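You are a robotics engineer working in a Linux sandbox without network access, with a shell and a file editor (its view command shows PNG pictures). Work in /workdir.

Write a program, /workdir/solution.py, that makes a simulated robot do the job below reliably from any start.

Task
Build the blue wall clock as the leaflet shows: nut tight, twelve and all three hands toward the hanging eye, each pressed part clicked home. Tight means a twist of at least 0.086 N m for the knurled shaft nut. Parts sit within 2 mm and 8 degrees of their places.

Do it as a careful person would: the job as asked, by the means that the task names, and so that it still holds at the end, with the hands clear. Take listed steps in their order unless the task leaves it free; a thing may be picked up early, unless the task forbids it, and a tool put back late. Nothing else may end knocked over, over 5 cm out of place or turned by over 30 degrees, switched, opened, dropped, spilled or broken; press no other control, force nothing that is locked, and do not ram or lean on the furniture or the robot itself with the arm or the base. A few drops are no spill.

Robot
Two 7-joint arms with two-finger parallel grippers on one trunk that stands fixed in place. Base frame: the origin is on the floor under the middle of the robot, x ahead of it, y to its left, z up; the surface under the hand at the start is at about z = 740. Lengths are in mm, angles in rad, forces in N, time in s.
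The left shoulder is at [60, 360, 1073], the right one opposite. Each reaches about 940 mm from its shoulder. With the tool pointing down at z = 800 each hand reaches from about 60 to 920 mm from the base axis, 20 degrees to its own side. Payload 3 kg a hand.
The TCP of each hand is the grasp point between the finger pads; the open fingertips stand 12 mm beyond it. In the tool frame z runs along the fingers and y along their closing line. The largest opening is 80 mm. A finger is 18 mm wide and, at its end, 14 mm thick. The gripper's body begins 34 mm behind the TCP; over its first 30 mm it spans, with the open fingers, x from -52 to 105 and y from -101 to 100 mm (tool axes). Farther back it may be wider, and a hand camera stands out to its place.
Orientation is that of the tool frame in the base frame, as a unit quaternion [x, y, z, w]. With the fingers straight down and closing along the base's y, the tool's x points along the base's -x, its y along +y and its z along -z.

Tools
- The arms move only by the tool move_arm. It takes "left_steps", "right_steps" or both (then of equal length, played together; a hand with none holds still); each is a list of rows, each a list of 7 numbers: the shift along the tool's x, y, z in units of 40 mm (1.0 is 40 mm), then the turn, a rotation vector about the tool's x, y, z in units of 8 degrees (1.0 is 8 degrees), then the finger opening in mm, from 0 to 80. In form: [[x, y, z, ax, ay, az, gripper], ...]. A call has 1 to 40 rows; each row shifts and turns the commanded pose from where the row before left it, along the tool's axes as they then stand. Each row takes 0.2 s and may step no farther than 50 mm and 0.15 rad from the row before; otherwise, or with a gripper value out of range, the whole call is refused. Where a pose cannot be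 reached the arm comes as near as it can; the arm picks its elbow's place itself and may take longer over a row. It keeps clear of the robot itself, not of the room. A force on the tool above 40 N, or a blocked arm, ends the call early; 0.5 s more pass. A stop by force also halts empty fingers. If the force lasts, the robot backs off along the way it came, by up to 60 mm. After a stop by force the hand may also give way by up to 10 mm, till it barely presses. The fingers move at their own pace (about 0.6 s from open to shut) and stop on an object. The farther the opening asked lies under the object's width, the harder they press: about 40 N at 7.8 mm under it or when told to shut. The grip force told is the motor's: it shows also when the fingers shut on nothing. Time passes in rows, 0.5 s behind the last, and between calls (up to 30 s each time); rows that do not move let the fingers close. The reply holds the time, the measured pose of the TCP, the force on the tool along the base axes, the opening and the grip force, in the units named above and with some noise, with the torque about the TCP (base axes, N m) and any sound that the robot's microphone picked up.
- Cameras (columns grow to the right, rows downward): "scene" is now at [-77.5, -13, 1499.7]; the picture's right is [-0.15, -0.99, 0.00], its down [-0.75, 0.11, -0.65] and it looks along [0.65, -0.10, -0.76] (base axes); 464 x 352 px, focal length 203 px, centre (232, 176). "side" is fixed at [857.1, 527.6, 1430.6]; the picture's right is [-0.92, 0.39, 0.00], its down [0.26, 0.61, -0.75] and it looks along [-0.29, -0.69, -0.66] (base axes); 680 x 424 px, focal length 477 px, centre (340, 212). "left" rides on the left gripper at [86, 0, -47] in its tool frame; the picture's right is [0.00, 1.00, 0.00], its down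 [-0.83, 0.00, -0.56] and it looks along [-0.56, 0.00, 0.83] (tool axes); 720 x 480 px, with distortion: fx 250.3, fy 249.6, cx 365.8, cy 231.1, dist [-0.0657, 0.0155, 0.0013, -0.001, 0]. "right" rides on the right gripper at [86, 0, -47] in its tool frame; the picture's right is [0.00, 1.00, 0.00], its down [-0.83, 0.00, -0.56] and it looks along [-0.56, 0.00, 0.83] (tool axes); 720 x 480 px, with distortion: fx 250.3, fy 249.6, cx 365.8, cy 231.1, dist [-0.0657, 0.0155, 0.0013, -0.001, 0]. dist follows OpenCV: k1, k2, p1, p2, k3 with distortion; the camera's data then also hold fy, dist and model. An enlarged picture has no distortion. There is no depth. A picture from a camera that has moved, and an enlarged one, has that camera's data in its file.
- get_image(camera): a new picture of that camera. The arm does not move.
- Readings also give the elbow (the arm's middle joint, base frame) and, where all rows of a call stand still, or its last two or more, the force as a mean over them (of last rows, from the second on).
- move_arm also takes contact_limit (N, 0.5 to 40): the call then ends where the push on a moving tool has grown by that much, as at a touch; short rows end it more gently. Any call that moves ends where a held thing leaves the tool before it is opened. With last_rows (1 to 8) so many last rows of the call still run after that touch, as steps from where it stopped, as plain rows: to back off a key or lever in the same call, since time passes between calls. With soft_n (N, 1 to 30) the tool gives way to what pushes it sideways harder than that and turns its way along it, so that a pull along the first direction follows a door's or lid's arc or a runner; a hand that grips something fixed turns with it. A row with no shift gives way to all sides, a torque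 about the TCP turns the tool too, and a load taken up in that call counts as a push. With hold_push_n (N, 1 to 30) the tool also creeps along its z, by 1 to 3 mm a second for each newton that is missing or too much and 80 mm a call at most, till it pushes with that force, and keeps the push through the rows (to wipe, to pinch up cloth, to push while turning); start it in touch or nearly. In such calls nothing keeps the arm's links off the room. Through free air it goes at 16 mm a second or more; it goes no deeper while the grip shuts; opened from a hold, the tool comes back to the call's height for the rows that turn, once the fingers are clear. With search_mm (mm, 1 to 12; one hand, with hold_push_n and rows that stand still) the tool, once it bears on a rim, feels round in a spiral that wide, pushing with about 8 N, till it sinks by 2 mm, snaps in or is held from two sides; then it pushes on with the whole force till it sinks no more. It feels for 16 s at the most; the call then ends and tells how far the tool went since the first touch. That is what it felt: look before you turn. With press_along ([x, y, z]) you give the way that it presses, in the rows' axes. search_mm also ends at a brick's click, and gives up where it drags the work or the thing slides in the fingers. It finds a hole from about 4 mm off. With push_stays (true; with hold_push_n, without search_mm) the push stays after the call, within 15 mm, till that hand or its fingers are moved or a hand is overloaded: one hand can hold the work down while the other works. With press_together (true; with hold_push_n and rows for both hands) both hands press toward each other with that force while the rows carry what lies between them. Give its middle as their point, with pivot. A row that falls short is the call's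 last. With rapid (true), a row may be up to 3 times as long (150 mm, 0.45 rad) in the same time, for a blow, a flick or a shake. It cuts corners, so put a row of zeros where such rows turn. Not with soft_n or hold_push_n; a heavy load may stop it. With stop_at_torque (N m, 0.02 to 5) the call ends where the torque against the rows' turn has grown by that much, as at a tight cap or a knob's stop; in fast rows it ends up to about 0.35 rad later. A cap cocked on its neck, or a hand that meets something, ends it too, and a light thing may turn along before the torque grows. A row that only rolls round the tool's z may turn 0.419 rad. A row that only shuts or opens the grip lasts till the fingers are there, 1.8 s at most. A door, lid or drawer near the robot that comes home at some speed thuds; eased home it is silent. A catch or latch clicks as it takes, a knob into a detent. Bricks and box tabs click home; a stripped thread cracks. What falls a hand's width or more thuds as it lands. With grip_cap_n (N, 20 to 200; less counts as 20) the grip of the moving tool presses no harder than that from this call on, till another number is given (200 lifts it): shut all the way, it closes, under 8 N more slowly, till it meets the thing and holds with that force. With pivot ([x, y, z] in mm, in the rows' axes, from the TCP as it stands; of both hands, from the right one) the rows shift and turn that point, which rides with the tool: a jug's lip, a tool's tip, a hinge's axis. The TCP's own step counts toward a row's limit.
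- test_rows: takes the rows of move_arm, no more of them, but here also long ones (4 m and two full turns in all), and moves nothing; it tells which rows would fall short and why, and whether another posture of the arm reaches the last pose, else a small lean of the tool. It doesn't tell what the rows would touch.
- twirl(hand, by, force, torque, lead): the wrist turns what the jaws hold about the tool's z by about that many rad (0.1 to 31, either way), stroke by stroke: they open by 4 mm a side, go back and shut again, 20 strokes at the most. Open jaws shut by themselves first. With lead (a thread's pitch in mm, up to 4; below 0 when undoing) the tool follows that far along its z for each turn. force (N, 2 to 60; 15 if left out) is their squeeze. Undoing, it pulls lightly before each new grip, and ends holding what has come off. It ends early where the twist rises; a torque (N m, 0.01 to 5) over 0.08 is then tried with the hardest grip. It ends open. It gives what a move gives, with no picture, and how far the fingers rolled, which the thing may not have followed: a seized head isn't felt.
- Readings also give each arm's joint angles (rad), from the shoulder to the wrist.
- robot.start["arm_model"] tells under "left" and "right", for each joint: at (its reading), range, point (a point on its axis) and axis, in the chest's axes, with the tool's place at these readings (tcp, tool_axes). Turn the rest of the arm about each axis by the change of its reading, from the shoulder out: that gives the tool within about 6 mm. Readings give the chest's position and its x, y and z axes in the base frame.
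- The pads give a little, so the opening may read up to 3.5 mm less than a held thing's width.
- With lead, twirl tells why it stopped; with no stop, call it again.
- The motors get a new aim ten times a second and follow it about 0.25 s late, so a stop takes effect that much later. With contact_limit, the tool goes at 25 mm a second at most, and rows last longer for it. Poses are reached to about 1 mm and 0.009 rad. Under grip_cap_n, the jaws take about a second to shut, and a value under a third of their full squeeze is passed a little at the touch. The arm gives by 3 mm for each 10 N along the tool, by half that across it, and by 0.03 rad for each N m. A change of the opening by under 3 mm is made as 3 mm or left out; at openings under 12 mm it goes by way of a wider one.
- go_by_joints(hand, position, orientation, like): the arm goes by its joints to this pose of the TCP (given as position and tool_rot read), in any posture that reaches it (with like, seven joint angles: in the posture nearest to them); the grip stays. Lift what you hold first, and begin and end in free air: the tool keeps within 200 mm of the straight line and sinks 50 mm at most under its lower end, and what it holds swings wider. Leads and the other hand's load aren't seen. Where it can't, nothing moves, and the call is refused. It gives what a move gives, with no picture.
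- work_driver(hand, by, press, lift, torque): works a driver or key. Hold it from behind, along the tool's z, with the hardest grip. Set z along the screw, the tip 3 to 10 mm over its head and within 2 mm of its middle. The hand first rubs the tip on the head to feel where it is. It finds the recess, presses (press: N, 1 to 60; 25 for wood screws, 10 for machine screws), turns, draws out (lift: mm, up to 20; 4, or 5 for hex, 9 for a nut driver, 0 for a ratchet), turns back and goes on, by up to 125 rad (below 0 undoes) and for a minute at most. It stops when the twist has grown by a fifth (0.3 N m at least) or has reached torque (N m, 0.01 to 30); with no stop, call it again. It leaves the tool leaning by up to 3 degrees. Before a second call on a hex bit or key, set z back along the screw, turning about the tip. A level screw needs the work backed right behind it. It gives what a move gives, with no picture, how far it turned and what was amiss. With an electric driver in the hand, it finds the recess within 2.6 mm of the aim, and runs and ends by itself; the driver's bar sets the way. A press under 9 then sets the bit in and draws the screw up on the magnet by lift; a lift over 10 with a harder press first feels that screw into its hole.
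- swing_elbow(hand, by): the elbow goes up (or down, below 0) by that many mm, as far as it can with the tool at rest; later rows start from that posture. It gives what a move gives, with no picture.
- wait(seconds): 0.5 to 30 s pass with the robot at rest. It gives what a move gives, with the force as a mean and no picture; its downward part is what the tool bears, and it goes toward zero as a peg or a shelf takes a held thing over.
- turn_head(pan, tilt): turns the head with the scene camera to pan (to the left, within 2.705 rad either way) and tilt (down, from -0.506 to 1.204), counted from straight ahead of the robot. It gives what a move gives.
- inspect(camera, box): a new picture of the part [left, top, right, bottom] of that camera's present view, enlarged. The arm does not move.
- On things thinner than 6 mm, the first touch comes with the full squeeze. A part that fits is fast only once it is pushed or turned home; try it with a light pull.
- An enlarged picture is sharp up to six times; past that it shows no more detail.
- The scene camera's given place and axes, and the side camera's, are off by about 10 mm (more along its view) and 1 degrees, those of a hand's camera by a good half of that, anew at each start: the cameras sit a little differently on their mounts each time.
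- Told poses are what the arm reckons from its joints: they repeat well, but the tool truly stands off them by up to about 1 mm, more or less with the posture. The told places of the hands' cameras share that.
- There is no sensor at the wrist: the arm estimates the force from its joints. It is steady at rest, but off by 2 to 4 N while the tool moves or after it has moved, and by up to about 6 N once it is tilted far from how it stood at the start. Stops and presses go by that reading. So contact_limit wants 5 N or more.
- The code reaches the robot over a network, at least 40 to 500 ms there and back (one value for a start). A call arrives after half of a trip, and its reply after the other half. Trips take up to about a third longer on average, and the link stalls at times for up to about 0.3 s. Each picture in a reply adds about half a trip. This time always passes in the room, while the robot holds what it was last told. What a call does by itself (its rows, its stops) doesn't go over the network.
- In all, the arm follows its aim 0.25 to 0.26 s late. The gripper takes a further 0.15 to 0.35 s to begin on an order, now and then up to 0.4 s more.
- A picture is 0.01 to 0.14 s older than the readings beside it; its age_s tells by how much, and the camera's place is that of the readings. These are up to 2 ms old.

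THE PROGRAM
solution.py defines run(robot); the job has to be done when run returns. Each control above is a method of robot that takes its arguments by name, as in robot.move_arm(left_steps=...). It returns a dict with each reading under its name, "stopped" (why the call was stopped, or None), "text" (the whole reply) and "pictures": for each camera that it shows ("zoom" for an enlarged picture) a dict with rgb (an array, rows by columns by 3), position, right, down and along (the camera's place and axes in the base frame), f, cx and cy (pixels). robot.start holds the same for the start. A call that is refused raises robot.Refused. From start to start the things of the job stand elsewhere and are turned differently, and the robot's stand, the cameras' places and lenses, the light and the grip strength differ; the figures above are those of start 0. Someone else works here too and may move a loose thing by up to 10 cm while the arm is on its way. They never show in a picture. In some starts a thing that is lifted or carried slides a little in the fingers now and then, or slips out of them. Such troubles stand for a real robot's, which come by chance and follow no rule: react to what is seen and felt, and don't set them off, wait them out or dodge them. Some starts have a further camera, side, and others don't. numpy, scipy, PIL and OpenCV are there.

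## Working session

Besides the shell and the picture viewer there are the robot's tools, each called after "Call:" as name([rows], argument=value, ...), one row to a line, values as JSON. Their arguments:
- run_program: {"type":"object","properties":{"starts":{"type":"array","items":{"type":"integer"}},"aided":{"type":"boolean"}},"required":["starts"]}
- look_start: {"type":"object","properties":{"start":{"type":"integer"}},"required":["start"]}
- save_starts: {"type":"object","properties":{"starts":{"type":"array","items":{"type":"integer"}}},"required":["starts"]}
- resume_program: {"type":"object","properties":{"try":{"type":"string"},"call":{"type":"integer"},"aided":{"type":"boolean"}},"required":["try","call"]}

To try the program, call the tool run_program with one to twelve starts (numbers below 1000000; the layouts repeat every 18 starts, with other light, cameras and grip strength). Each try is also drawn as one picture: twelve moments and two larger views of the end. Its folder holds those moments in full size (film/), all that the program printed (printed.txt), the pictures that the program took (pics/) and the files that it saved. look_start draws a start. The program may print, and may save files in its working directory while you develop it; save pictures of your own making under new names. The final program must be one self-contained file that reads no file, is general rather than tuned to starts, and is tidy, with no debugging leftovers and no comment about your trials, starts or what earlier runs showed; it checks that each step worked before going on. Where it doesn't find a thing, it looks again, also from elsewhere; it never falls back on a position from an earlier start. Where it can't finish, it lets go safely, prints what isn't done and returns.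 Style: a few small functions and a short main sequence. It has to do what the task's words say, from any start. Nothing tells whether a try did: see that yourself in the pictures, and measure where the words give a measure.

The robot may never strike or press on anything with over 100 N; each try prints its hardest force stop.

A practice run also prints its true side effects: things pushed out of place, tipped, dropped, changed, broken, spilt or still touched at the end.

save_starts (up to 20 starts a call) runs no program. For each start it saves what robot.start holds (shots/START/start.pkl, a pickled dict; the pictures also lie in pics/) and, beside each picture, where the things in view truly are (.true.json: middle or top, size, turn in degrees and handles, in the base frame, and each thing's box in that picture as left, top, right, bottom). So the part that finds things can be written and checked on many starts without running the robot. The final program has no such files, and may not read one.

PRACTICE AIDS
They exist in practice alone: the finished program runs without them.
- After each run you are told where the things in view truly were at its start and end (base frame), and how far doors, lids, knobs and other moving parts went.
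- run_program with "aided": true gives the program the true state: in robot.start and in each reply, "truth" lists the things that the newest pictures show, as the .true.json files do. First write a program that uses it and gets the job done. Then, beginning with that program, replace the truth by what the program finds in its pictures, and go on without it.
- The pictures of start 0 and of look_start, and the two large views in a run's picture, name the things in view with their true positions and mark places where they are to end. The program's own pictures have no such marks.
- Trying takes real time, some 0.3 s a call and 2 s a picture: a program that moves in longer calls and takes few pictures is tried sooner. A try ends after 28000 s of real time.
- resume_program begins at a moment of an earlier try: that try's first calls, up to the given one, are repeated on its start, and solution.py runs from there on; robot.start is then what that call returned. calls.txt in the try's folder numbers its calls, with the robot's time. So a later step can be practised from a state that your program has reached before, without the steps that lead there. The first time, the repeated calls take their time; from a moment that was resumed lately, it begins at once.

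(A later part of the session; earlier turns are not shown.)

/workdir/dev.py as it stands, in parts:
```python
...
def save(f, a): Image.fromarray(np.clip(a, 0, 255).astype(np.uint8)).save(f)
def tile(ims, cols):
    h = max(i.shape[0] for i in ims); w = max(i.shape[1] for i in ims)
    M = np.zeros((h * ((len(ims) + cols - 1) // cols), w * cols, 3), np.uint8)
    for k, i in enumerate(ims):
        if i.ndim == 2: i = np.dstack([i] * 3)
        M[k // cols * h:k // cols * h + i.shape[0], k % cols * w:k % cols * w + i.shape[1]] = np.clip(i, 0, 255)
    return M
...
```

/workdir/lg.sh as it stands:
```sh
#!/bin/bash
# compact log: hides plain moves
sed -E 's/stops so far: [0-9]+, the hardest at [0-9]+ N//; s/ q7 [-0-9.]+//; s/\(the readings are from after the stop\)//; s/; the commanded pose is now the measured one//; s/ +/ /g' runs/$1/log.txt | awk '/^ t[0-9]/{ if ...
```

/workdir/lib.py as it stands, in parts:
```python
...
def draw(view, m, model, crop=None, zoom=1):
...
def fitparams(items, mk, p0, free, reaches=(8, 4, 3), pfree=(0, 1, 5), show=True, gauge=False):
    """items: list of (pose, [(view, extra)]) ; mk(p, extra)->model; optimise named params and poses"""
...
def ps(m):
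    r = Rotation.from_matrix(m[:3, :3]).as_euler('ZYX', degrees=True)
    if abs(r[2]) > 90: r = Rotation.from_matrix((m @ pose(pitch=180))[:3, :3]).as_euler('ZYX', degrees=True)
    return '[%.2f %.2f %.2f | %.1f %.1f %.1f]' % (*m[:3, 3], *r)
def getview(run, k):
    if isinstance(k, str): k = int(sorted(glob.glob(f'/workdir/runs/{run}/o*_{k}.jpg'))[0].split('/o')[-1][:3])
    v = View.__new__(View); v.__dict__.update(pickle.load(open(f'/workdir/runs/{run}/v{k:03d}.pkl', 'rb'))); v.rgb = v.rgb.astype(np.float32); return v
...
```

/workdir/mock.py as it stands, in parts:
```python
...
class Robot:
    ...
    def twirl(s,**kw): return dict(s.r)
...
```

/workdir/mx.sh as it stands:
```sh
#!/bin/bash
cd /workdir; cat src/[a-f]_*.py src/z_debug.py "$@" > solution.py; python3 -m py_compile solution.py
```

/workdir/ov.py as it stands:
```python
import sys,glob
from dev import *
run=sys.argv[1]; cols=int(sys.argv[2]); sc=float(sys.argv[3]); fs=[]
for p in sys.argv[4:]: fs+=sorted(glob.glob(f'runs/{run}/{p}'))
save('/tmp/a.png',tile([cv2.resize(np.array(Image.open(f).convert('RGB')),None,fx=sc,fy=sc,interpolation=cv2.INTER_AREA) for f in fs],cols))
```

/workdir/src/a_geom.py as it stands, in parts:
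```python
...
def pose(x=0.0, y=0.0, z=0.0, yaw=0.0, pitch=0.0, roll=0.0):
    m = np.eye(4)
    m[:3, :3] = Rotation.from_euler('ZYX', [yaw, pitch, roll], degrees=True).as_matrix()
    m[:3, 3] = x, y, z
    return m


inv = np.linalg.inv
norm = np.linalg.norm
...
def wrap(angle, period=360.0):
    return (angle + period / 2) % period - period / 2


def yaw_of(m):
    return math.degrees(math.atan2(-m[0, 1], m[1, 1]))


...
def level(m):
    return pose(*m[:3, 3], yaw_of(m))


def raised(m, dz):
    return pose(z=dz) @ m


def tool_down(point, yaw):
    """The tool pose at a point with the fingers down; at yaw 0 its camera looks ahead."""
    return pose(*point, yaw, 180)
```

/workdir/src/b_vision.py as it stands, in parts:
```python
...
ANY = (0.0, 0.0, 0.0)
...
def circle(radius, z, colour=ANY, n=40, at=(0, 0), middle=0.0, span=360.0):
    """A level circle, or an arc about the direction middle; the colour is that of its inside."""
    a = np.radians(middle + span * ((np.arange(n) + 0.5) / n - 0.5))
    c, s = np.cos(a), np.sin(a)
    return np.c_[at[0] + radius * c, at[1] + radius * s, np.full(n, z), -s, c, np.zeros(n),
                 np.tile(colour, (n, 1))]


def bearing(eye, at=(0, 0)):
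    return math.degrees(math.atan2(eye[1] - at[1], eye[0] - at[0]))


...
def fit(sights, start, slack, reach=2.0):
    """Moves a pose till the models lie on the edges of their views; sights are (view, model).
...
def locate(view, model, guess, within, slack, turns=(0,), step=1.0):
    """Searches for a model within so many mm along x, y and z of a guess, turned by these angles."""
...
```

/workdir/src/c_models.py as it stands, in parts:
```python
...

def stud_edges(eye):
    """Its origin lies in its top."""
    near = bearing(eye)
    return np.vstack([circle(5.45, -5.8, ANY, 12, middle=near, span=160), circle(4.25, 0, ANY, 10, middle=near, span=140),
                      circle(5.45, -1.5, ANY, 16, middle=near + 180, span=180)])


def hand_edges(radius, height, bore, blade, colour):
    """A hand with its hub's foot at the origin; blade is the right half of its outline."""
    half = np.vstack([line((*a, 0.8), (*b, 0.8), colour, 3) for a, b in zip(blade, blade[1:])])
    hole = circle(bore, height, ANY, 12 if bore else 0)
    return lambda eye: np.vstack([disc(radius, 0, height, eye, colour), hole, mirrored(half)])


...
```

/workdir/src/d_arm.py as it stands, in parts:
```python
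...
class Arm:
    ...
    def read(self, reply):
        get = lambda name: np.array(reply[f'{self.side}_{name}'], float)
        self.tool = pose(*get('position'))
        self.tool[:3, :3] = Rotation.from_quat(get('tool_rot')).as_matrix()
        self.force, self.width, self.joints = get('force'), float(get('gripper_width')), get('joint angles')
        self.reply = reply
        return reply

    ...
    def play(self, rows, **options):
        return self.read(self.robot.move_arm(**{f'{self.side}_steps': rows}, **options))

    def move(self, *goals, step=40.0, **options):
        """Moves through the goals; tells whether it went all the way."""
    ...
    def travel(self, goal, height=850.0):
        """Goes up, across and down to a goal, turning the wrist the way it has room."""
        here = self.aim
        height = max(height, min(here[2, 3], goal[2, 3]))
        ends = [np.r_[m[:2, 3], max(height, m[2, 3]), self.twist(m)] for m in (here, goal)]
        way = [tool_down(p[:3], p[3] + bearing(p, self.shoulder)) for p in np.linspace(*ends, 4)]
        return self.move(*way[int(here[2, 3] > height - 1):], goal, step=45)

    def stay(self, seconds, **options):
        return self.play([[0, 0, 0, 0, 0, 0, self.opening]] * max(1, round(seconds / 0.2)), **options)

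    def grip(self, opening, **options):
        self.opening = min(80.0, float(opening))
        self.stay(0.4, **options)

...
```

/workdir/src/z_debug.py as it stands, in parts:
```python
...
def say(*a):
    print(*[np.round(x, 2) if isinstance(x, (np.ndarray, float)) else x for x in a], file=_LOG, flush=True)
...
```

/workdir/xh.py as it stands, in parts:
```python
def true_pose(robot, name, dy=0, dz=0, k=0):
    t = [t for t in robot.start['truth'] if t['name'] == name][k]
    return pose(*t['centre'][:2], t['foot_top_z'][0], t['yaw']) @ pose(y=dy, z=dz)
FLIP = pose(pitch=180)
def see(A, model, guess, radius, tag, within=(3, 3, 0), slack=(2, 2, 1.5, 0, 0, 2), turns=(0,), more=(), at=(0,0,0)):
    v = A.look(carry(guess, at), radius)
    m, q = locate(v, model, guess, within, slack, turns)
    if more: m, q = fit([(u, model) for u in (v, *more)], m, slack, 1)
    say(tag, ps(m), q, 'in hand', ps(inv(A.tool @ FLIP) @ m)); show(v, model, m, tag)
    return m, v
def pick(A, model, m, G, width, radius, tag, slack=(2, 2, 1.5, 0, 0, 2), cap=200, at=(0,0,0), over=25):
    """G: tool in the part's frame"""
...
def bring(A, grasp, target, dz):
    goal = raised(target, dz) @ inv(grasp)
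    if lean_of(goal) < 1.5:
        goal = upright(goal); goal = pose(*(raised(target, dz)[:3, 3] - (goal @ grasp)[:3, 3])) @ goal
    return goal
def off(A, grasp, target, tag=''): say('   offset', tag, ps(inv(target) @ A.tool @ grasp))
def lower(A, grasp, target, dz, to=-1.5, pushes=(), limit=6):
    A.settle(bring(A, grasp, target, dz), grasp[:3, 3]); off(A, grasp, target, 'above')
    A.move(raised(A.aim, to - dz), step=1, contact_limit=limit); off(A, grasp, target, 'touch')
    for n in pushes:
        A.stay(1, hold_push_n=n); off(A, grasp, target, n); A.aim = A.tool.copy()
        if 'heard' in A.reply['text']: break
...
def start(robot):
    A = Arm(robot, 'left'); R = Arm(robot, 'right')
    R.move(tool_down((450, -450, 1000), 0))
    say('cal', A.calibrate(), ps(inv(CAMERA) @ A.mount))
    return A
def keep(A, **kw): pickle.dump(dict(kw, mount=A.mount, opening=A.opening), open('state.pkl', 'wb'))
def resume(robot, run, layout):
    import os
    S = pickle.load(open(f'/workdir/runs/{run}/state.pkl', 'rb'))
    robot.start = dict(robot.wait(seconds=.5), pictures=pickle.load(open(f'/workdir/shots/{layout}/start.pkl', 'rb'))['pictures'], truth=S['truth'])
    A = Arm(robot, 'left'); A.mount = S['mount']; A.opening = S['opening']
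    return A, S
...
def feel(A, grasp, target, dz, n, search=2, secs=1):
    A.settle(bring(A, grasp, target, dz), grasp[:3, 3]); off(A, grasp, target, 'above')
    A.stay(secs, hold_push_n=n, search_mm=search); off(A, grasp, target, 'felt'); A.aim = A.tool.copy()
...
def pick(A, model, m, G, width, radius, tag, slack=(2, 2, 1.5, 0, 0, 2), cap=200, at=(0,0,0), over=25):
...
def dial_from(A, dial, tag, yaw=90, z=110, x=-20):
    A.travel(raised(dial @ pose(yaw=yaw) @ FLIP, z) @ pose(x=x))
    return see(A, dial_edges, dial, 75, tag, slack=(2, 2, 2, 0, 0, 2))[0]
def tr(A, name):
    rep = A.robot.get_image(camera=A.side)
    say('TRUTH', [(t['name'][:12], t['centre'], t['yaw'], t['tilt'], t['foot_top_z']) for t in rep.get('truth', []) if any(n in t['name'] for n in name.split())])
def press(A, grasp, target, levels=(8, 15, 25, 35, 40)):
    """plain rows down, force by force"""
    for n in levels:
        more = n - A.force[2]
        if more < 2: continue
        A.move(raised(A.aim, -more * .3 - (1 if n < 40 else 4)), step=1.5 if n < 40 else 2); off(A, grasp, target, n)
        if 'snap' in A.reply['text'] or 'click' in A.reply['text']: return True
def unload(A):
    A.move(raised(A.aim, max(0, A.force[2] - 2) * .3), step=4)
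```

View /tmp/a.png

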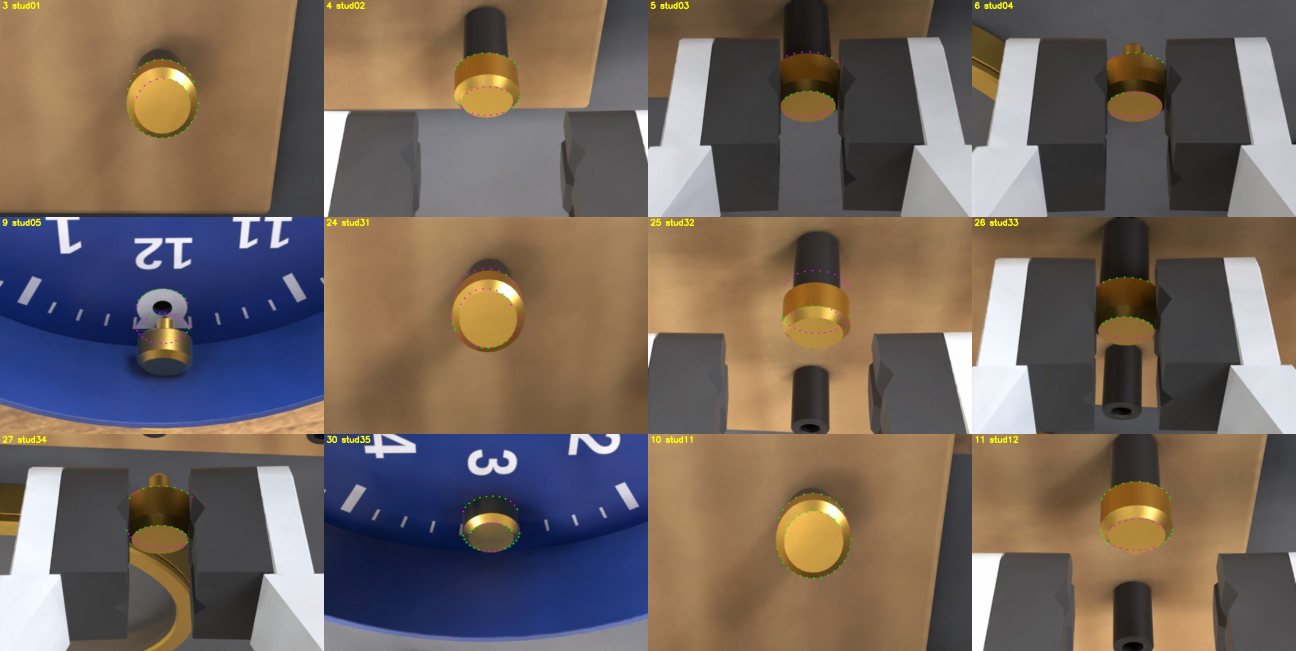

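```bash
cd /workdir && cat lib.py dev.py
```

```text
from dev import *
for _f in sorted(glob.glob('/workdir/src/[a-f]_*.py')): exec(open(_f).read())
NOM = pose(86.2, 0, -47.4); NOM[:3, :3] = Rot.from_euler('zxy', [90, 0, -34.27], degrees=True).as_matrix()
def toolof(e):
    c = e['pic']; m = np.eye(4); m[:3, :3] = Rot.from_matrix(np.c_[c['right'], c['down'], c['along']]).as_matrix() @ NOM[:3, :3].T
    m[:3, 3] = e['rep'][e['arm'] + '_position']; return m
def draw(view, m, model, crop=None, zoom=1):
    im = np.clip(view.rgb, 0, 255).astype(np.uint8).copy()
    E = placed(m, model(carry(inv(m), view.eye)))
    off, st, uv, n = view.edge_offsets(E, 3)
    x0 = y0 = 0
    if crop is not None:
        x0, y0 = np.maximum(uv.min(0) - crop, 0).astype(int); x1, y1 = (uv.max(0) + crop).astype(int); im = im[y0:y1, x0:x1]
    if im.size == 0: return np.zeros((10, 10, 3), np.uint8)
    if zoom > 20: zoom = zoom / max(im.shape[:2])
    im = cv2.resize(im, None, fx=zoom, fy=zoom, interpolation=cv2.INTER_CUBIC)
    for p, o, s in zip(uv, off, st):
        q = (p - [x0, y0] + .5) * zoom - .5
        cv2.circle(im, tuple(np.round(q * 8).astype(int)), 8, (0, 255, 0) if s > .3 and abs(o) < 1.5 else (255, 0, 255), -1, cv2.LINE_AA, 3)
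    return im
def fitparams(items, mk, p0, free, reaches=(8, 4, 3), pfree=(0, 1, 5), show=True, gauge=False):
    """items: list of (pose, [(view, extra)]) ; mk(p, extra)->model; optimise named params and poses"""
    p = dict(p0); poses = [m.copy() for m, _ in items]; k = len(pfree)
    def unpack(x):
        q = dict(p); q.update(zip(free, x)); ms = []
        for i, m in enumerate(poses):
            d = np.zeros(6); d[list(pfree)] = x[len(free) + k * i:len(free) + k * i + k]
            mm = m.copy(); mm[:3, 3] += d[:3]; mm[:3, :3] = Rot.from_rotvec(np.radians(d[3:])).as_matrix() @ m[:3, :3]; ms.append(mm)
        return q, ms
    for reach in reaches:
        obs = []
        for i, (m, (_, vs)) in enumerate(zip(poses, items)):
            for v, ex in vs:
                eye = carry(inv(m), v.eye); off, st, uv, n = v.edge_offsets(placed(m, mk(p, ex)(eye)), reach)
                obs.append((i, v, ex, eye, uv + off[:, None] * n, n, np.sqrt(st)))
        def f(x):
            q, ms = unpack(x)
            return np.concatenate([((v.pixels(carry(ms[i], mk(q, ex)(eye)[:, :3])) - t) * n).sum(1) * w for i, v, ex, eye, t, n, w in obs] + [.3 * (x - x0)] + ([300 * np.mean([np.r_[m[:3, 3], np.degrees(Rot.from_matrix(m[:3, :3]).as_rotvec())] for m in ms], 0)] if gauge else []))
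        x0 = np.r_[[p[a] for a in free], np.zeros(k * len(poses))]
        x = x0.copy(); nfix = len(x0) + (6 if gauge else 0)
        for sc in (reach / 2, reach / 4, reach / 8):
            e = f(x); w = 1 / np.sqrt(1 + (e / sc) ** 2); w[-nfix:] = 1
            r = least_squares(lambda y: f(y) * w, x, max_nfev=3); x = r.x
        p, poses = unpack(r.x)
    if show: print({a: round(float(p[a]), 2) for a in free}, 'med', np.median(np.abs(r.fun)).round(2))
    return p, poses
def views(tag):
    """[(start, view, truth dict)] of the data set"""
    M = pickle.load(open('/workdir/mounts.pkl', 'rb')); out = []
    for s, (LOG, T) in logs().items():
        for e in LOG:
            if e['tag'] == tag: out.append((s, View(e['pic'], toolof(e) @ M[s, e['arm']]), T))
    return out
def truth(T, name):
    ts = [t for t in T if t['name'] == name]; t = ts[0]
    return pose(*t['centre'][:2], t['foot_top_z'][0], t['yaw'])
def ortho(v, m, z, half, res, grid=10):
    n = int(2 * half / res); g = (np.arange(n) - (n - 1) / 2) * res; X, Y = np.meshgrid(g, -g)
    im = np.clip(v.colours(carry(m, np.stack([X, Y, X * 0 + z], -1))) * 1.3, 0, 255).astype(np.uint8).copy()
    if grid:
        for a in np.arange(-(half // grid), half // grid + 1) * grid:
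            for b in np.arange(-(half // grid), half // grid + 1) * grid:
                cv2.circle(im, (round(a / res + (n - 1) / 2), round(b / res + (n - 1) / 2)), 1 if a or b else 3, (0, 255, 0), -1)
    return im
FLIP = pose(pitch=180)
def ps(m):
    r = Rotation.from_matrix(m[:3, :3]).as_euler('ZYX', degrees=True)
    if abs(r[2]) > 90: r = Rotation.from_matrix((m @ pose(pitch=180))[:3, :3]).as_euler('ZYX', degrees=True)
    return '[%.2f %.2f %.2f | %.1f %.1f %.1f]' % (*m[:3, 3], *r)
def getview(run, k):
    if isinstance(k, str): k = int(sorted(glob.glob(f'/workdir/runs/{run}/o*_{k}.jpg'))[0].split('/o')[-1][:3])
    v = View.__new__(View); v.__dict__.update(pickle.load(open(f'/workdir/runs/{run}/v{k:03d}.pkl', 'rb'))); v.rgb = v.rgb.astype(np.float32); return v
def logged(run, tag):
    import re
    l = [l for l in open(f'/workdir/runs/{run}/log.txt') if l.startswith(tag + ' [')][0]
    return pose(*[float(x) for x in re.findall(r'-?\d+\.\d+', l)[:6]])
import numpy as np, cv2, pickle, json, glob, math
from scipy.spatial.transform import Rotation as Rot
from scipy.optimize import least_squares
from PIL import Image
np.set_printoptions(precision=3, suppress=True, linewidth=160)
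def loadpic(f):
    d = json.load(open(f.replace('.png', '.json')))
    d = {k: (np.array(v) if isinstance(v, list) else v) for k, v in d.items()}
    d['rgb'] = np.array(Image.open(f).convert('RGB')); return d
def save(f, a): Image.fromarray(np.clip(a, 0, 255).astype(np.uint8)).save(f)
def tile(ims, cols):
    h = max(i.shape[0] for i in ims); w = max(i.shape[1] for i in ims)
    M = np.zeros((h * ((len(ims) + cols - 1) // cols), w * cols, 3), np.uint8)
    for k, i in enumerate(ims):
        if i.ndim == 2: i = np.dstack([i] * 3)
        M[k // cols * h:k // cols * h + i.shape[0], k % cols * w:k % cols * w + i.shape[1]] = np.clip(i, 0, 255)
    return M
def logs():
    out = {}
    for f in sorted(glob.glob('/workdir/runs/007_start*/log.pkl')):
        out[int(f.split('start')[1].split('/')[0])] = pickle.load(open(f, 'rb'))
    return out
```

```bash
cd /workdir
cat > t17.py <<'E'
from lib import *
run='012_start12'
ims=[]
for k in (10,11,13,27,9,30):
    v=getview(run,k); im=v.rgb[90:400,205:515] if k not in(11,13,27) else v.rgb[40:350,205:515]
    ims.append(cv2.resize(im*1.2,None,fx=1.4,fy=1.4,interpolation=cv2.INTER_CUBIC)); print(k,v.rgb.shape,v.f,v.eye)
save('/tmp/a.png',tile(ims,3))
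E
python3 t17.py
```

```text
10 (482, 720, 3) 1390.3 [322.749 -23.77  862.239]
11 (482, 720, 3) 1467.7 [262.929 -22.204 828.699]
13 (482, 720, 3) 1434.9 [258.751 -23.94  869.957]
27 (482, 720, 3) 1437.9 [246.8   -61.183 865.101]
9 (482, 720, 3) 1489.3 [549.226 109.164 868.875]
30 (482, 720, 3) 1487.2 [600.386 144.019 857.288]
```

View /tmp/a.png

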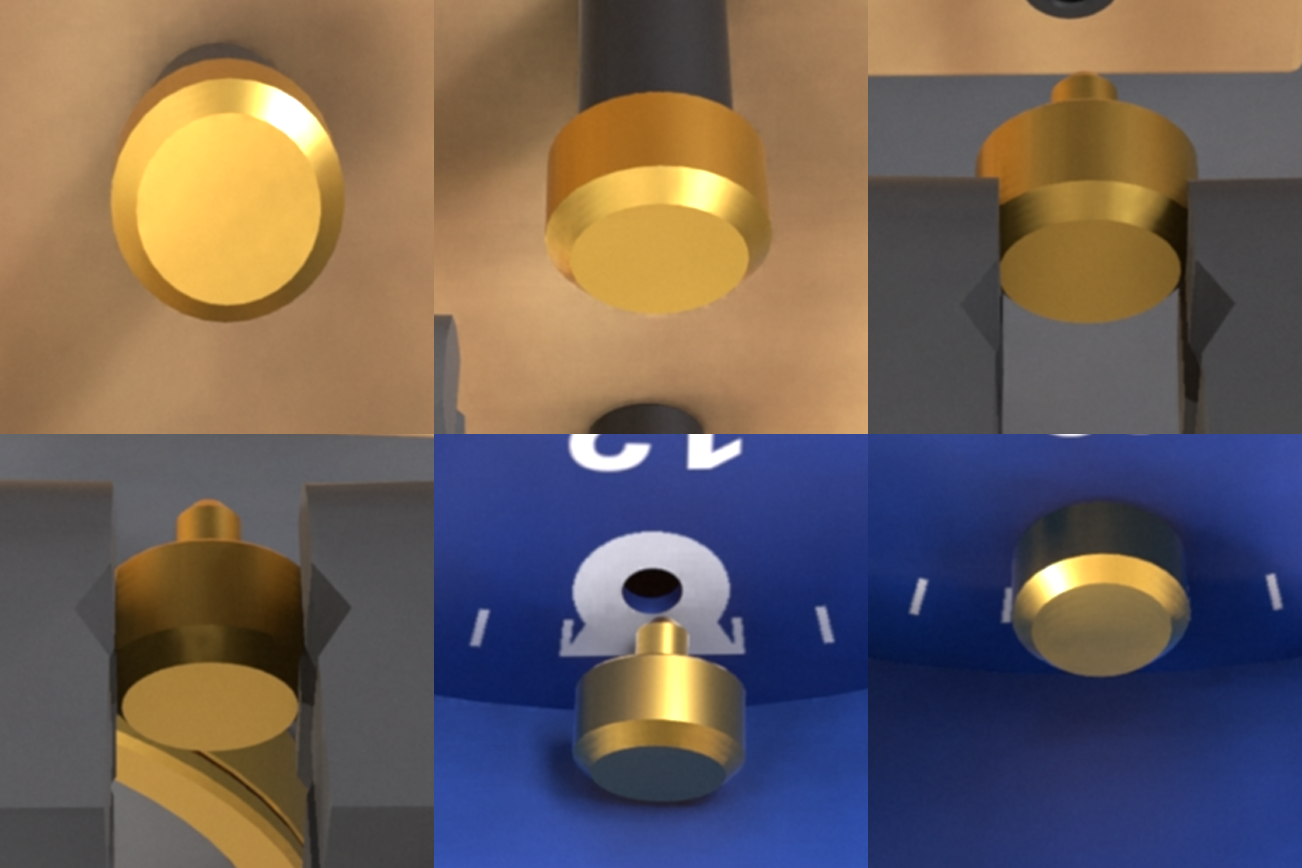

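```bash
cd /workdir && cat > t17.py <<'E'
from lib import *
run='012_start12'
def mk(p,ex):
    def model(eye):
        near=bearing(eye)
        E=[circle(p['r0'],0,ANY,24), circle(p['r1'],p['z1'],ANY,12,middle=near,span=170), circle(p['r1'],p['z2'],ANY,12,middle=near,span=150)]
        if ex==1: E.append(circle(p['r1'],p['z1'],ANY,12,middle=near+180,span=170))
        return np.vstack(E)
    return model
p0=dict(r0=4.4,r1=5.5,z1=-1.3,z2=-6)
items=[]
for ks,xy in (((3,4),(392,-21)),((10,11),(348,-21)),((17,18),(392,-65)),((24,25),(348,-65))):
    vs=[getview(run,k) for k in ks]
    m,q=locate(vs[1],mk(p0,0),pose(*xy,767),(4,3,0),(2,2,.01,0,0,0),step=.5)
    m,q=fit([(vs[0],mk(p0,1)),(vs[1],mk(p0,0))],m,(2,2,2,0,0,0),1.5); print(ps(m),q)
    items.append((m,[(vs[0],1),(vs[1],0)]))
p,poses=fitparams(items,mk,p0,list(p0),pfree=(0,1,2),reaches=(6,4,3))
ims=[]
for m,(_,vs) in zip(poses,items):
    print(ps(m))
    for v,ex in vs: ims.append(draw(v,m,mk(p,ex),25,300)); print('   single',ps(fit([(v,mk(p,ex))],m,(2,2,3,0,0,0),1)[0]))
for k in (14,28): ims.append(cv2.resize(getview(run,k).rgb[:,120:600],(300,300)))
save('/tmp/a.png',tile(ims,5))
E
python3 t17.py
```

```text
[391.43 -21.01 766.90 | 0.0 0.0 -0.0] 0.6666666666666666
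[348.22 -20.30 767.13 | -0.0 0.0 -0.0] 0.5
[391.64 -64.35 767.16 | -0.0 0.0 -0.0] 0.42592592592592593
[347.42 -63.74 767.23 | -0.0 0.0 -0.0] 0.4166666666666667
{'r0': 4.32, 'r1': 5.53, 'z1': -1.25, 'z2': -5.7} med 0.08
[391.42 -21.04 766.85 | 0.0 0.0 -0.0]
   single [391.41 -21.04 766.88 | 0.0 0.0 -0.0]
   single [391.68 -20.67 766.68 | 0.0 0.0 -0.0]
[348.29 -20.26 767.06 | -0.0 0.0 -0.0]
   single [348.24 -20.34 767.25 | -0.0 0.0 -0.0]
   single [347.79 -20.27 767.45 | -0.0 0.0 -0.0]
[391.69 -64.29 767.10 | -0.0 0.0 -0.0]
   single [391.37 -64.40 768.18 | -0.0 0.0 -0.0]
   single [391.76 -64.29 767.05 | -0.0 0.0 -0.0]
[347.34 -63.69 767.24 | -0.0 0.0 -0.0]
   single [347.57 -63.82 766.45 | -0.0 0.0 -0.0]
   single [347.79 -63.68 766.93 | -0.0 0.0 -0.0]
```

View /tmp/a.png

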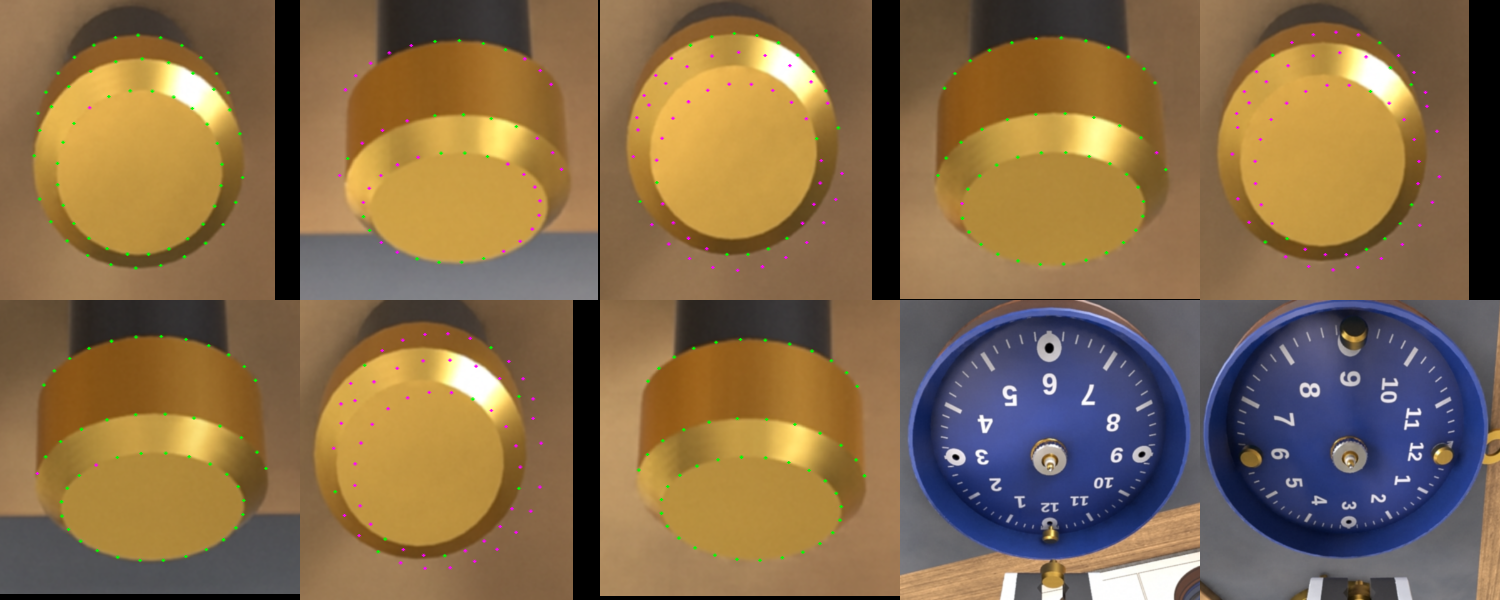

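```bash
cd /workdir && python3 - <<'E'
import re
s=open('src/c_models.py').read()
a=s.index('def stud_edges'); b=s.index('def hand_edges')
s=s[:a]+'''def stud_edges(eye):
    """Its origin lies in its top."""
    near = bearing(eye)
    steep = eye[2] > 1.3 * norm(eye[:2])
    return np.vstack([circle(4.32, 0, ANY, 24), circle(5.53, -5.7, ANY, 12, middle=near, span=150),
                      circle(5.53, -1.25, ANY, 24 if steep else 12, middle=near, span=360 if steep else 170)])


'''+s[b:]
open('src/c_models.py','w').write(s)
E
ls pics runs | head -60; ls runs/00[1-4]*/pics | head -80
```

```text
pics:

runs:
002_start1
003_start0
004_start0
005_start0
006_start1
006_start2
006_start3
006_start4
007_start18
007_start19
007_start22
007_start24
007_start26
007_start27
007_start33
007_start35
008_start16
008_start9
009_start12
009_start7
010_start12
010_start7
011_start12
012_start12
runs/002_start1/pics:
000_left.json
000_left.png
000_right.json
000_right.png
000_scene.json
000_scene.png
000_side.json
000_side.png

runs/003_start0/pics:
000_left.json
000_left.png
000_right.json
000_right.png
000_scene.json
000_scene.png
000_side.json
000_side.png
004_right.json
004_right.png
005_zoom.json
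005_zoom.png
007_right.json
007_right.png
008_zoom.json
008_zoom.png

runs/004_start0/pics:
000_left.json
000_left.png
000_right.json
000_right.png
000_scene.json
000_scene.png
000_side.json
000_side.png
004_right.json
004_right.png
005_zoom.json
005_zoom.png
006_zoom.json
006_zoom.png
007_zoom.json
007_zoom.png
008_zoom.json
008_zoom.png
009_zoom.json
009_zoom.png
010_zoom.json
010_zoom.png
011_zoom.json
011_zoom.png
012_zoom.json
012_zoom.png
014_zoom.json
014_zoom.png
016_zoom.json
016_zoom.png
019_zoom.json
019_zoom.png
021_zoom.json
021_zoom.png
024_zoom.json
024_zoom.png
026_zoom.json
026_zoom.png
029_zoom.json
029_zoom.png
031_zoom.json
031_zoom.png
034_zoom.json
034_zoom.png
036_zoom.json
036_zoom.png
```

```bash
cd /workdir && python3 ov.py 004_start0 4 0.5 'pics/00[5-9]_zoom.png' 'pics/01[0-2]_zoom.png'
```

```text
(no output)
```

View /tmp/a.png

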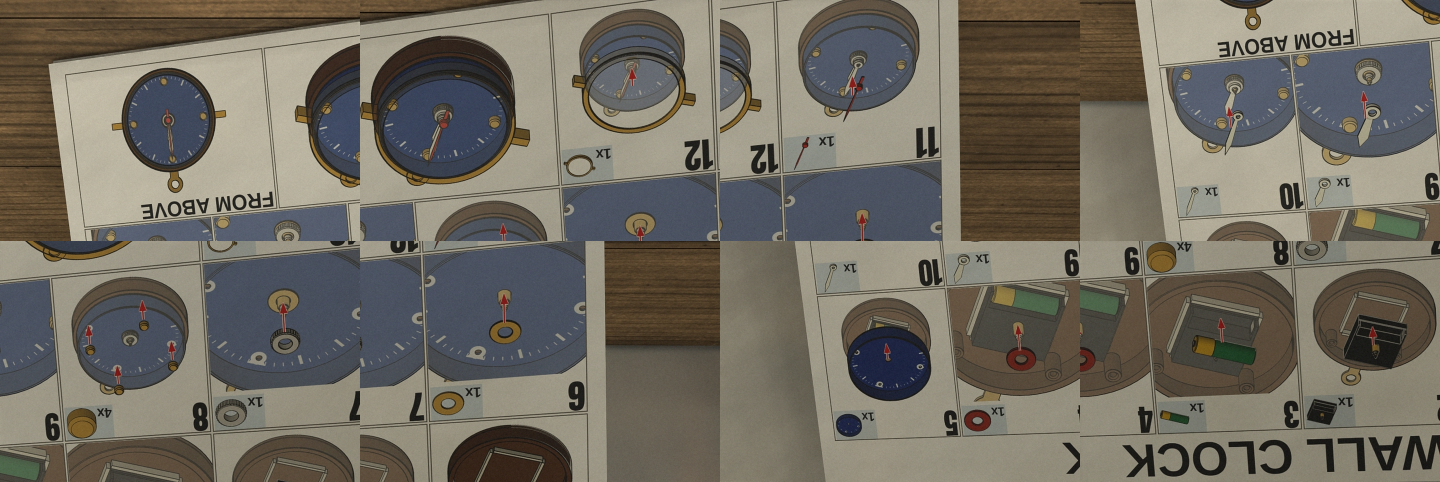

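```bash
cd /workdir && ./lg.sh 011_start12 200 | head -90; cat x3.py
```

```text
==== pick brass
brass1 [420.16 243.43 758.96 | -88.0 -0.0 -0.0] 0.98 in hand [-59.46 -0.27 -61.66 | -90.1 -0.5 0.1]
brass2 [420.31 243.66 759.49 | -88.0 -0.0 -0.0] 0.6 in hand [1.03 -0.81 -28.50 | -90.1 -0.5 0.1]
brass3 [420.77 243.85 759.48 | -88.0 -0.0 -0.0] 0.69 in hand [1.00 0.03 -9.72 | -90.1 -0.5 0.1]
brass4 [419.82 244.00 807.47 | -88.0 0.1 0.1] 0.62 in hand [0.94 -0.01 -9.72 | -90.2 -0.4 0.2]
dialA [592.34 95.45 765.88 | -76.0 -0.0 0.0] 0.98 in hand [-29.95 0.14 -69.85 | -90.1 -0.5 0.0]
 offset above [-0.54 -0.32 17.20 | -0.1 0.1 0.3] w18.6/0 g21 F [-0.2 -0.5 1.2] 
 t203.1 l [590.60 98.20 777.80 | 12.9 -0.1 0.5] w18.6/0 g21 F [ 0.9 -0.3 5.5] the left tool went since the first touch: [-1.6, 2.4, 0.0] | 
 offset felt [-3.14 -0.08 2.20 | -1.3 0.1 0.3]
brass5 [594.21 99.15 766.40 | -77.3 0.1 0.3] 0.57 in hand [3.76 0.04 -11.39 | -90.3 -0.3 0.4]
brass6 [591.56 98.86 765.08 | -76.0 -0.0 0.0] 0.88 in hand [2.57 -0.18 -56.11 | -90.0 -0.4 0.1]
brass in dial [-3.50 0.06 -0.79 | -0.0 -0.0 -0.0]
==== pick nut
nut1 [421.98 188.30 760.69 | -88.0 0.0 0.0] 1.0 in hand [-61.14 -1.32 -61.75 | -90.0 -0.2 0.0]
nut2 [421.76 188.79 759.52 | -88.0 0.0 0.0] 0.61 in hand [0.55 -0.65 -31.98 | -90.0 -0.2 0.0]
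nut3 [422.57 188.90 759.53 | -88.0 0.0 0.0] 0.85 in hand [0.79 0.02 -13.17 | -90.0 -0.2 0.0]
nut4 [422.35 187.92 807.94 | -88.1 0.1 0.0] 0.74 in hand [0.96 0.04 -13.16 | -90.1 -0.1 0.1]
dialB [590.93 98.17 765.73 | -75.2 -0.0 0.0] 0.99 in hand [-31.24 2.50 -69.65 | -89.4 -0.5 0.1]
 offset above [-0.70 0.55 17.00 | -0.2 0.4 0.0] w16.3/0 g43 F [0. 0.1 0.3] 
 t246.5 l [590.40 97.50 782.90 | 13.6 -0.2 0.3] w16.3/0 g44 F [-2.9 -1.8 9.4] the left tool went since the first touch: [-0.3, -0.8, -1.7] | 
 offset felt [0.42 0.32 4.01 | -1.3 0.2 0.2]
nut5 [592.96 98.16 770.36 | -76.5 0.2 0.2] 0.71 in hand [2.61 0.01 -12.55 | -90.1 0.1 0.1]
 offset twirl [0.64 -1.66 2.79 | 179.4 -0.8 -0.6] w26.8/0 g0 F [ 0.3 -0.4 0.2] | fingers rolled: 6.301 | strokes: 3
[0.01, 0.16, -0.37]
nut6 [588.79 96.90 769.83 | 104.2 -0.8 -0.6] 0.64 in hand [1.68 0.04 -11.85 | -90.2 -0.2 0.1]
nut in dial [0.68 -2.39 4.10 | 179.4 -0.8 -0.6]
dialC [590.52 97.16 765.81 | -75.6 -0.0 -0.0] 0.97 in hand [-0.01 0.27 -15.89 | 90.0 -0.6 -0.7]
 offset twirl [-0.23 -2.89 2.39 | 177.8 -0.8 -0.6] w27.7/0 g0 F [-0.2 -0.3 1.4] | fingers rolled: 6.301 | strokes: 4
[-0.04, 0.04, -0.42]
nut6 [590.32 98.16 770.56 | 102.7 -0.8 -0.6] 0.69 in hand [-1.36 -0.02 -10.76 | -90.1 -0.2 0.1]
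nut in dial [-0.15 -0.59 4.83 | 177.8 -0.8 -0.6]
dialC [589.66 97.76 766.02 | -77.8 -0.0 -0.0] 0.97 in hand [-0.57 0.27 -15.29 | 89.4 -0.6 -0.7]
 offset twirl [-0.55 -3.47 1.59 | 176.8 -0.6 -0.8] w27.7/0 g0 F [-0.9 0.4 0.3] | fingers rolled: 6.301 | strokes: 4
[-0.07, -0.02, -0.34]
nut6 [587.51 97.77 768.40 | 101.6 -0.6 -0.8] 0.64 in hand [0.91 0.08 -12.08 | -90.1 -0.1 0.2]
nut in dial [-0.50 -3.41 2.67 | 176.8 -0.6 -0.8]
dialC [589.14 97.96 765.94 | -79.3 -0.0 -0.0] 0.96 in hand [-0.68 0.25 -14.57 | 88.9 -0.5 -1.0]
def run(robot):
    A, S = resume(robot, '010_start12', 12)
    dial = level(S['dial']); A.aim = tool_down(A.tool[:3, 3], yaw_of(A.tool))
    w = level(true_pose(robot, 'brass shaft washer'))
    g = pick(A, brass_edges, w, pose(z=10, yaw=90) @ FLIP, 30, 18, 'brass', slack=ROUND, cap=20)
    dial = dial_from(A, dial, 'dialA', z=70, x=-30)
    feel(A, g, dial, 17, 5); see(A, brass_edges, A.tool @ g, 20, 'brass5', slack=ROUND); leave(A)
    w, v = see(A, brass_edges, dial, 25, 'brass6', slack=ROUND); say('brass in dial', ps(inv(dial) @ w))
    w = level(true_pose(robot, 'knurled shaft nut'))
    g = pick(A, nut_edges, w, pose(z=13, yaw=90) @ FLIP, 28, 18, 'nut', slack=ROUND)
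    dial = dial_from(A, dial, 'dialB', z=70, x=-30)
    feel(A, g, dial, 17, 8); see(A, nut_edges, A.tool @ g, 20, 'nut5', slack=ROUND)
    keep(A, dial=dial, truth=S['truth'], g=g)
    for k in range(3):
        A.read(robot.twirl(hand='left', by=6.3, lead=1.0, torque=0.12)); off(A, g, dial, 'twirl'); say(A.reply['left_moment'])
        n, v = see(A, nut_edges, A.tool @ g, 20, 'nut6', slack=ROUND); say('nut in dial', ps(inv(dial) @ n))
        see(A, dial_edges, dial, 75, 'dialC', slack=(2, 2, 2, 0, 0, 5), turns=(0, -5, -10, -15))
```

```bash
cd /workdir && ./lg.sh 010_start12 200 | tail -32; cat x2.py | tail -22
```

```text
 t88.3 l [574.30 91.90 779.80 | 13.7 0.0 -0.1] w0.0/0 g34 F [-1.1 -0.7 2.4] | stopped in row 12 (left hand): the force on the tool changed by as much as was asked; the commanded pose now lies on the r
tip [0.91 -18.75 33.64 | 90.0 -0.3 -0.3] w0.0/0 g33 F [-0.3 -0.7 7.4] 
 t91.9 l [575.20 91.60 774.30 | 13.7 -0.4 -0.3] w0.0/0 g34 F [-0.3 0.7 12.8] heard: snap | 
tip [0.94 -18.65 29.84 | 90.0 -0.4 -0.3]
mov7 [593.22 97.04 744.48 | -76.1 -0.0 -0.0] 0.88 in hand [20.37 0.63 -67.84 | -89.8 0.1 0.2]
bat7 [576.72 93.31 752.64 | -74.9 -0.0 -0.0] 0.73 in hand [3.43 0.88 -59.75 | -88.6 0.1 0.2]
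bat in mov [-0.33 -16.91 8.15 | 1.2 -0.0 0.0]
==== pick rub
rub1 [418.20 298.42 759.20 | -88.0 -0.0 -0.0] 0.83 in hand [-48.41 0.05 -75.53 | -90.3 -0.2 0.6]
rub2 [418.26 298.50 759.02 | -88.0 -0.0 0.0] 0.93 in hand [1.92 -1.05 -30.95 | -90.3 -0.1 0.6]
rub3 [419.34 298.51 759.03 | -88.0 -0.0 0.0] 0.69 in hand [0.85 0.25 -9.86 | -90.3 -0.1 0.6]
rub4 [419.67 298.58 805.13 | -88.0 -1.7 0.8] 0.97 in hand [0.98 0.02 -9.86 | -90.3 -1.8 1.4]
mov8 [593.47 96.30 745.58 | -76.2 -0.0 -0.0] 0.95 in hand [-25.94 -3.33 -80.12 | -90.4 -2.1 1.8]
 offset above [-0.03 0.52 21.85 | -0.0 0.3 -0.3] w20.7/0 g17 F [-0.3 -0.4 -0.2] 
 t119.2 l [593.60 96.10 781.40 | 14.1 1.7 2.2] w20.7/0 g17 F [-0.6 0. 1.6] | stopped in row 16 (left hand): the force on the tool changed by as much as was asked; the commanded pose now lies on the ro
 offset touch [-0.18 0.76 8.45 | -0.0 0.3 -0.3]
rub5 [592.79 96.26 772.57 | -76.2 0.3 -0.3] 0.65 in hand [-0.46 0.02 -8.86 | -90.4 -1.8 1.5]
rub6 [597.28 97.48 763.05 | -76.2 -0.0 -0.0] 0.36 in hand [5.77 -1.93 -57.77 | -90.4 -2.1 1.8]
rubber in mov [-0.24 3.97 17.47 | 0.0 0.0 0.0]
==== pick dial
dial1 [609.45 313.94 753.60 | -72.2 0.0 -0.0] 0.98 in hand [-49.75 63.04 -96.71 | 89.7 0.1 0.1]
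dial2 [609.59 314.01 754.29 | -72.2 0.0 0.0] 0.88 in hand [-0.66 63.20 -51.03 | 89.6 0.1 0.2]
dial3 [609.66 314.67 754.22 | -72.4 0.0 0.0] 0.91 in hand [-0.68 62.43 -21.18 | 89.9 0.1 0.1]
dial4 [609.47 314.77 800.66 | -72.6 0.7 0.0] 0.91 in hand [-0.79 62.27 -21.26 | 89.8 0.7 0.2]
mov9 [593.47 96.30 745.58 | -76.2 -0.0 -0.0] 0.27 in hand [-1.60 61.65 -118.18 | 89.8 0.2 0.2]
dial5 [592.08 95.90 791.58 | -76.1 0.3 -0.1] 0.95 in hand [-0.08 62.81 -22.04 | 89.9 0.5 0.0]
 offset above [-0.26 -0.31 19.89 | 0.0 0.5 0.0] w1.1/0 g43 F [-0.7 -0.4 0.7] 
 offset touch [-0.15 -0.85 -0.79 | 0.0 0.4 0.0] w1.1/0 g43 F [-1.5 0.4 2. ] 
 offset 10 [-0.37 -0.69 -1.36 | 0.0 0.3 -0.0] w1.1/0 g43 F [-4.3 1.6 8.9] 
dial6 [592.26 95.59 765.95 | -76.1 -0.8 -0.0] 0.97 in hand [-0.11 63.04 -21.06 | 89.9 -0.4 0.1]
dial7 [592.19 95.52 765.44 | -76.0 -0.1 -0.0] 1.0 in hand [-21.03 -0.15 -94.47 | -89.9 -0.4 0.0]
dial in mov [0.45 -1.43 19.86 | 0.2 -0.1 -0.0]
        if 'heard' in A.reply['text']: break
    A.move(raised(A.aim, 45)); mov, v = see(A, movement_edges, mov, 45, 'mov7', at=(0, 0, 17))
    b, v = see(A, battery_edges, bay(), 40, 'bat7', within=(2, 2, 5)); say('bat in mov', ps(inv(mov) @ b))
    # rubber
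    ROUND = (2, 2, 1.5, 0, 0, 0)
    w = level(true_pose(robot, 'rubber shaft washer'))
    g = pick(A, rubber_edges, w, pose(z=10, yaw=90) @ FLIP, 30, 18, 'rub', slack=ROUND, cap=20)
    seat = lambda: mov @ pose(z=17.5)
    A.travel(bring(A, g, seat(), 60) @ pose(x=-30)); mov, v = see(A, movement_edges, mov, 45, 'mov8', at=(0, 0, 17))
    lower(A, g, seat(), 22, to=1); see(A, rubber_edges, A.tool @ g, 20, 'rub5', slack=ROUND); leave(A)
    w, v = see(A, rubber_edges, seat(), 25, 'rub6', slack=ROUND); say('rubber in mov', ps(inv(mov) @ w))
    # dial
    dial = true_pose(robot, 'blue dial pan', dz=8)
    g = pick(A, dial_edges, dial, pose(yaw=-90 if variant else 0) @ pose(0, -62.9, 20.25 + 1, 0) @ FLIP, 14, 75, 'dial', over=30)
    seat = lambda: mov @ pose(z=21.5)
    A.travel(bring(A, g, seat(), 75), 880)
    mov, v = see(A, movement_edges, mov, 70, 'mov9', at=(0, 0, 17), slack=(.01, .01, .01, 0, 0, 0), within=(0, 0, 0))
    A.move(bring(A, g, seat(), 25)); see(A, dial_edges, A.tool @ g, 75, 'dial5', slack=(2, 2, 1, 2, 2, 2))
    lower(A, g, seat(), 20, pushes=(10,)); see(A, dial_edges, A.tool @ g, 75, 'dial6', slack=(2, 2, 1, 2, 2, 2)); leave(A)
    A.travel(raised(mov @ pose(yaw=90) @ FLIP, 120) @ pose(x=-20)); dial, v = see(A, dial_edges, seat(), 75, 'dial7', slack=(2, 2, 2, 2, 2, 2))
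    say('dial in mov', ps(inv(mov) @ dial))
    keep(A, case=case, mov=mov, dial=dial, truth=robot.start['truth'])
```

```bash
cd /workdir && cat > x5.py <<'E'
def sync(A): A.aim = A.tool.copy()
def leave(A, gap=5, up=45):
    A.grip(A.width + 2 + gap); A.move(raised(A.aim, up), step=25); sync(A)
def run(robot):
    A, S = resume(robot, '011_start12', 12)
    dial = level(S['dial']); g = S['g']
    rep = A.read(robot.twirl(hand='left', by=15, lead=.8)); say(rep['text'], {k: v for k, v in rep.items() if k not in ('text', 'truth', 'pictures')}); tr(A, 'nut case')
    sync(A); A.opening = 28
    n = A.tool @ g
    A.travel(tool_down(A.tool[:3, 3], 75), 0); sync(A)
    A.grip(0, grip_cap_n=200); A.stay(.6); A.stay(1, hold_push_n=20); say('M', A.reply['left_moment'])
    roll = lambda deg: [0, 0, 0, 0, 0, deg / 8, 0]
    for k in range(9):
        A.play([roll(4)] * 5 + [roll(0)] * 3, hold_push_n=20, stop_at_torque=.12); say('M', A.reply['left_moment']); tr(A, 'shaft case')
        if A.reply['stopped']: break
    for k in range(3):
        A.read(robot.wait(seconds=1)); say('M wait', A.reply['left_moment'])
        A.play([roll(1)] * 5 + [roll(0)] * 3, hold_push_n=20); say('M', A.reply['left_moment']); tr(A, 'shaft case')
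    sync(A); leave(A, 8)
    dial = dial_from(A, dial, 'dialD')
    dial = see(A, dial_edges, dial, 75, 'dialD', within=(8, 8, 0), turns=range(-60, 30, 3))[0]
    keep(A, dial=dial, truth=S['truth'])
    robot.start['truth'] = S['truth']
    for name, model, dy, width, z, tcp in (('short clock hand', short_edges, -15, 24, 7.3, 12.2), ('long clock hand', long_edges, -23.5, 24, 10.9, 12.4), ('sweep hand', sweep_edges, -19, 22, 14.3, 12.4)):
        tag = name.split()[0]
        h = true_pose(robot, name, dy)
        g = pick(A, model, h, pose(z=tcp, yaw=90) @ FLIP, width, 40, tag, at=(0, 15, 0))
        dial = dial_from(A, dial, 'dialE' + tag, 90, 80, -40)
        seat = dial @ pose(z=z)
        feel(A, g, seat, 16.5 - z + 3, 8, 3); see(A, model, A.tool @ g, 20, tag + '5')
        press(A, g, seat); see(A, model, A.tool @ g, 20, tag + '6'); unload(A); leave(A, 3, 25)
        h, v = see(A, model, seat, 40, tag + '7', at=(0, 15, 0), slack=(.01, .01, 2, 0, 0, 3), within=(0, 0, 3)); say('hand in seat', ps(inv(seat) @ h))
        tr(A, 'hand dial')
    keep(A, dial=dial, truth=S['truth'])
    b = true_pose(robot, 'glazed clock bezel')
    if abs(wrap(yaw_of(b) + 90)) > 90: b = b @ pose(yaw=180)
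    g = pick(A, bezel_edges, b, pose(-78.5, 0, 15) @ FLIP, 20, 95, 'bezel')
    b, v = see(A, bezel_edges, A.tool @ g, 95, 'bezel5', slack=(2, 2, 2, 3, 3, 2)); g = inv(A.tool) @ b
    seat = dial @ pose(z=9)
    A.travel(bring(A, g, seat, 70), 880); see(A, dial_edges, dial, 75, 'dialG')
    lower(A, g, seat, 20, to=-6, limit=8); see(A, bezel_edges, A.tool @ g, 95, 'bezel6', slack=(2, 2, 2, 3, 3, 2)); leave(A, 4); tr(A, 'bezel dial')
    A.opening = 60; A.travel(dial @ pose(z=50, yaw=90) @ FLIP); see(A, bezel_edges, seat, 95, 'bezel7', within=(2, 2, 8), slack=(2, 2, 2, 3, 3, 2))
    A.move(raised(A.aim, -25), step=2, contact_limit=6); tip = pose(z=12); off(A, tip, dial, 'tip')
    press(A, tip, dial); unload(A); A.move(raised(A.aim, 100)); see(A, bezel_edges, seat, 95, 'bezel8', within=(2, 2, 8), slack=(2, 2, 2, 3, 3, 2)); tr(A, 'bezel dial hand')
E
./mx.sh xh.py x5.py && python3 mock.py 12 2>&1 | tail -5
```

```text
mock ok
```

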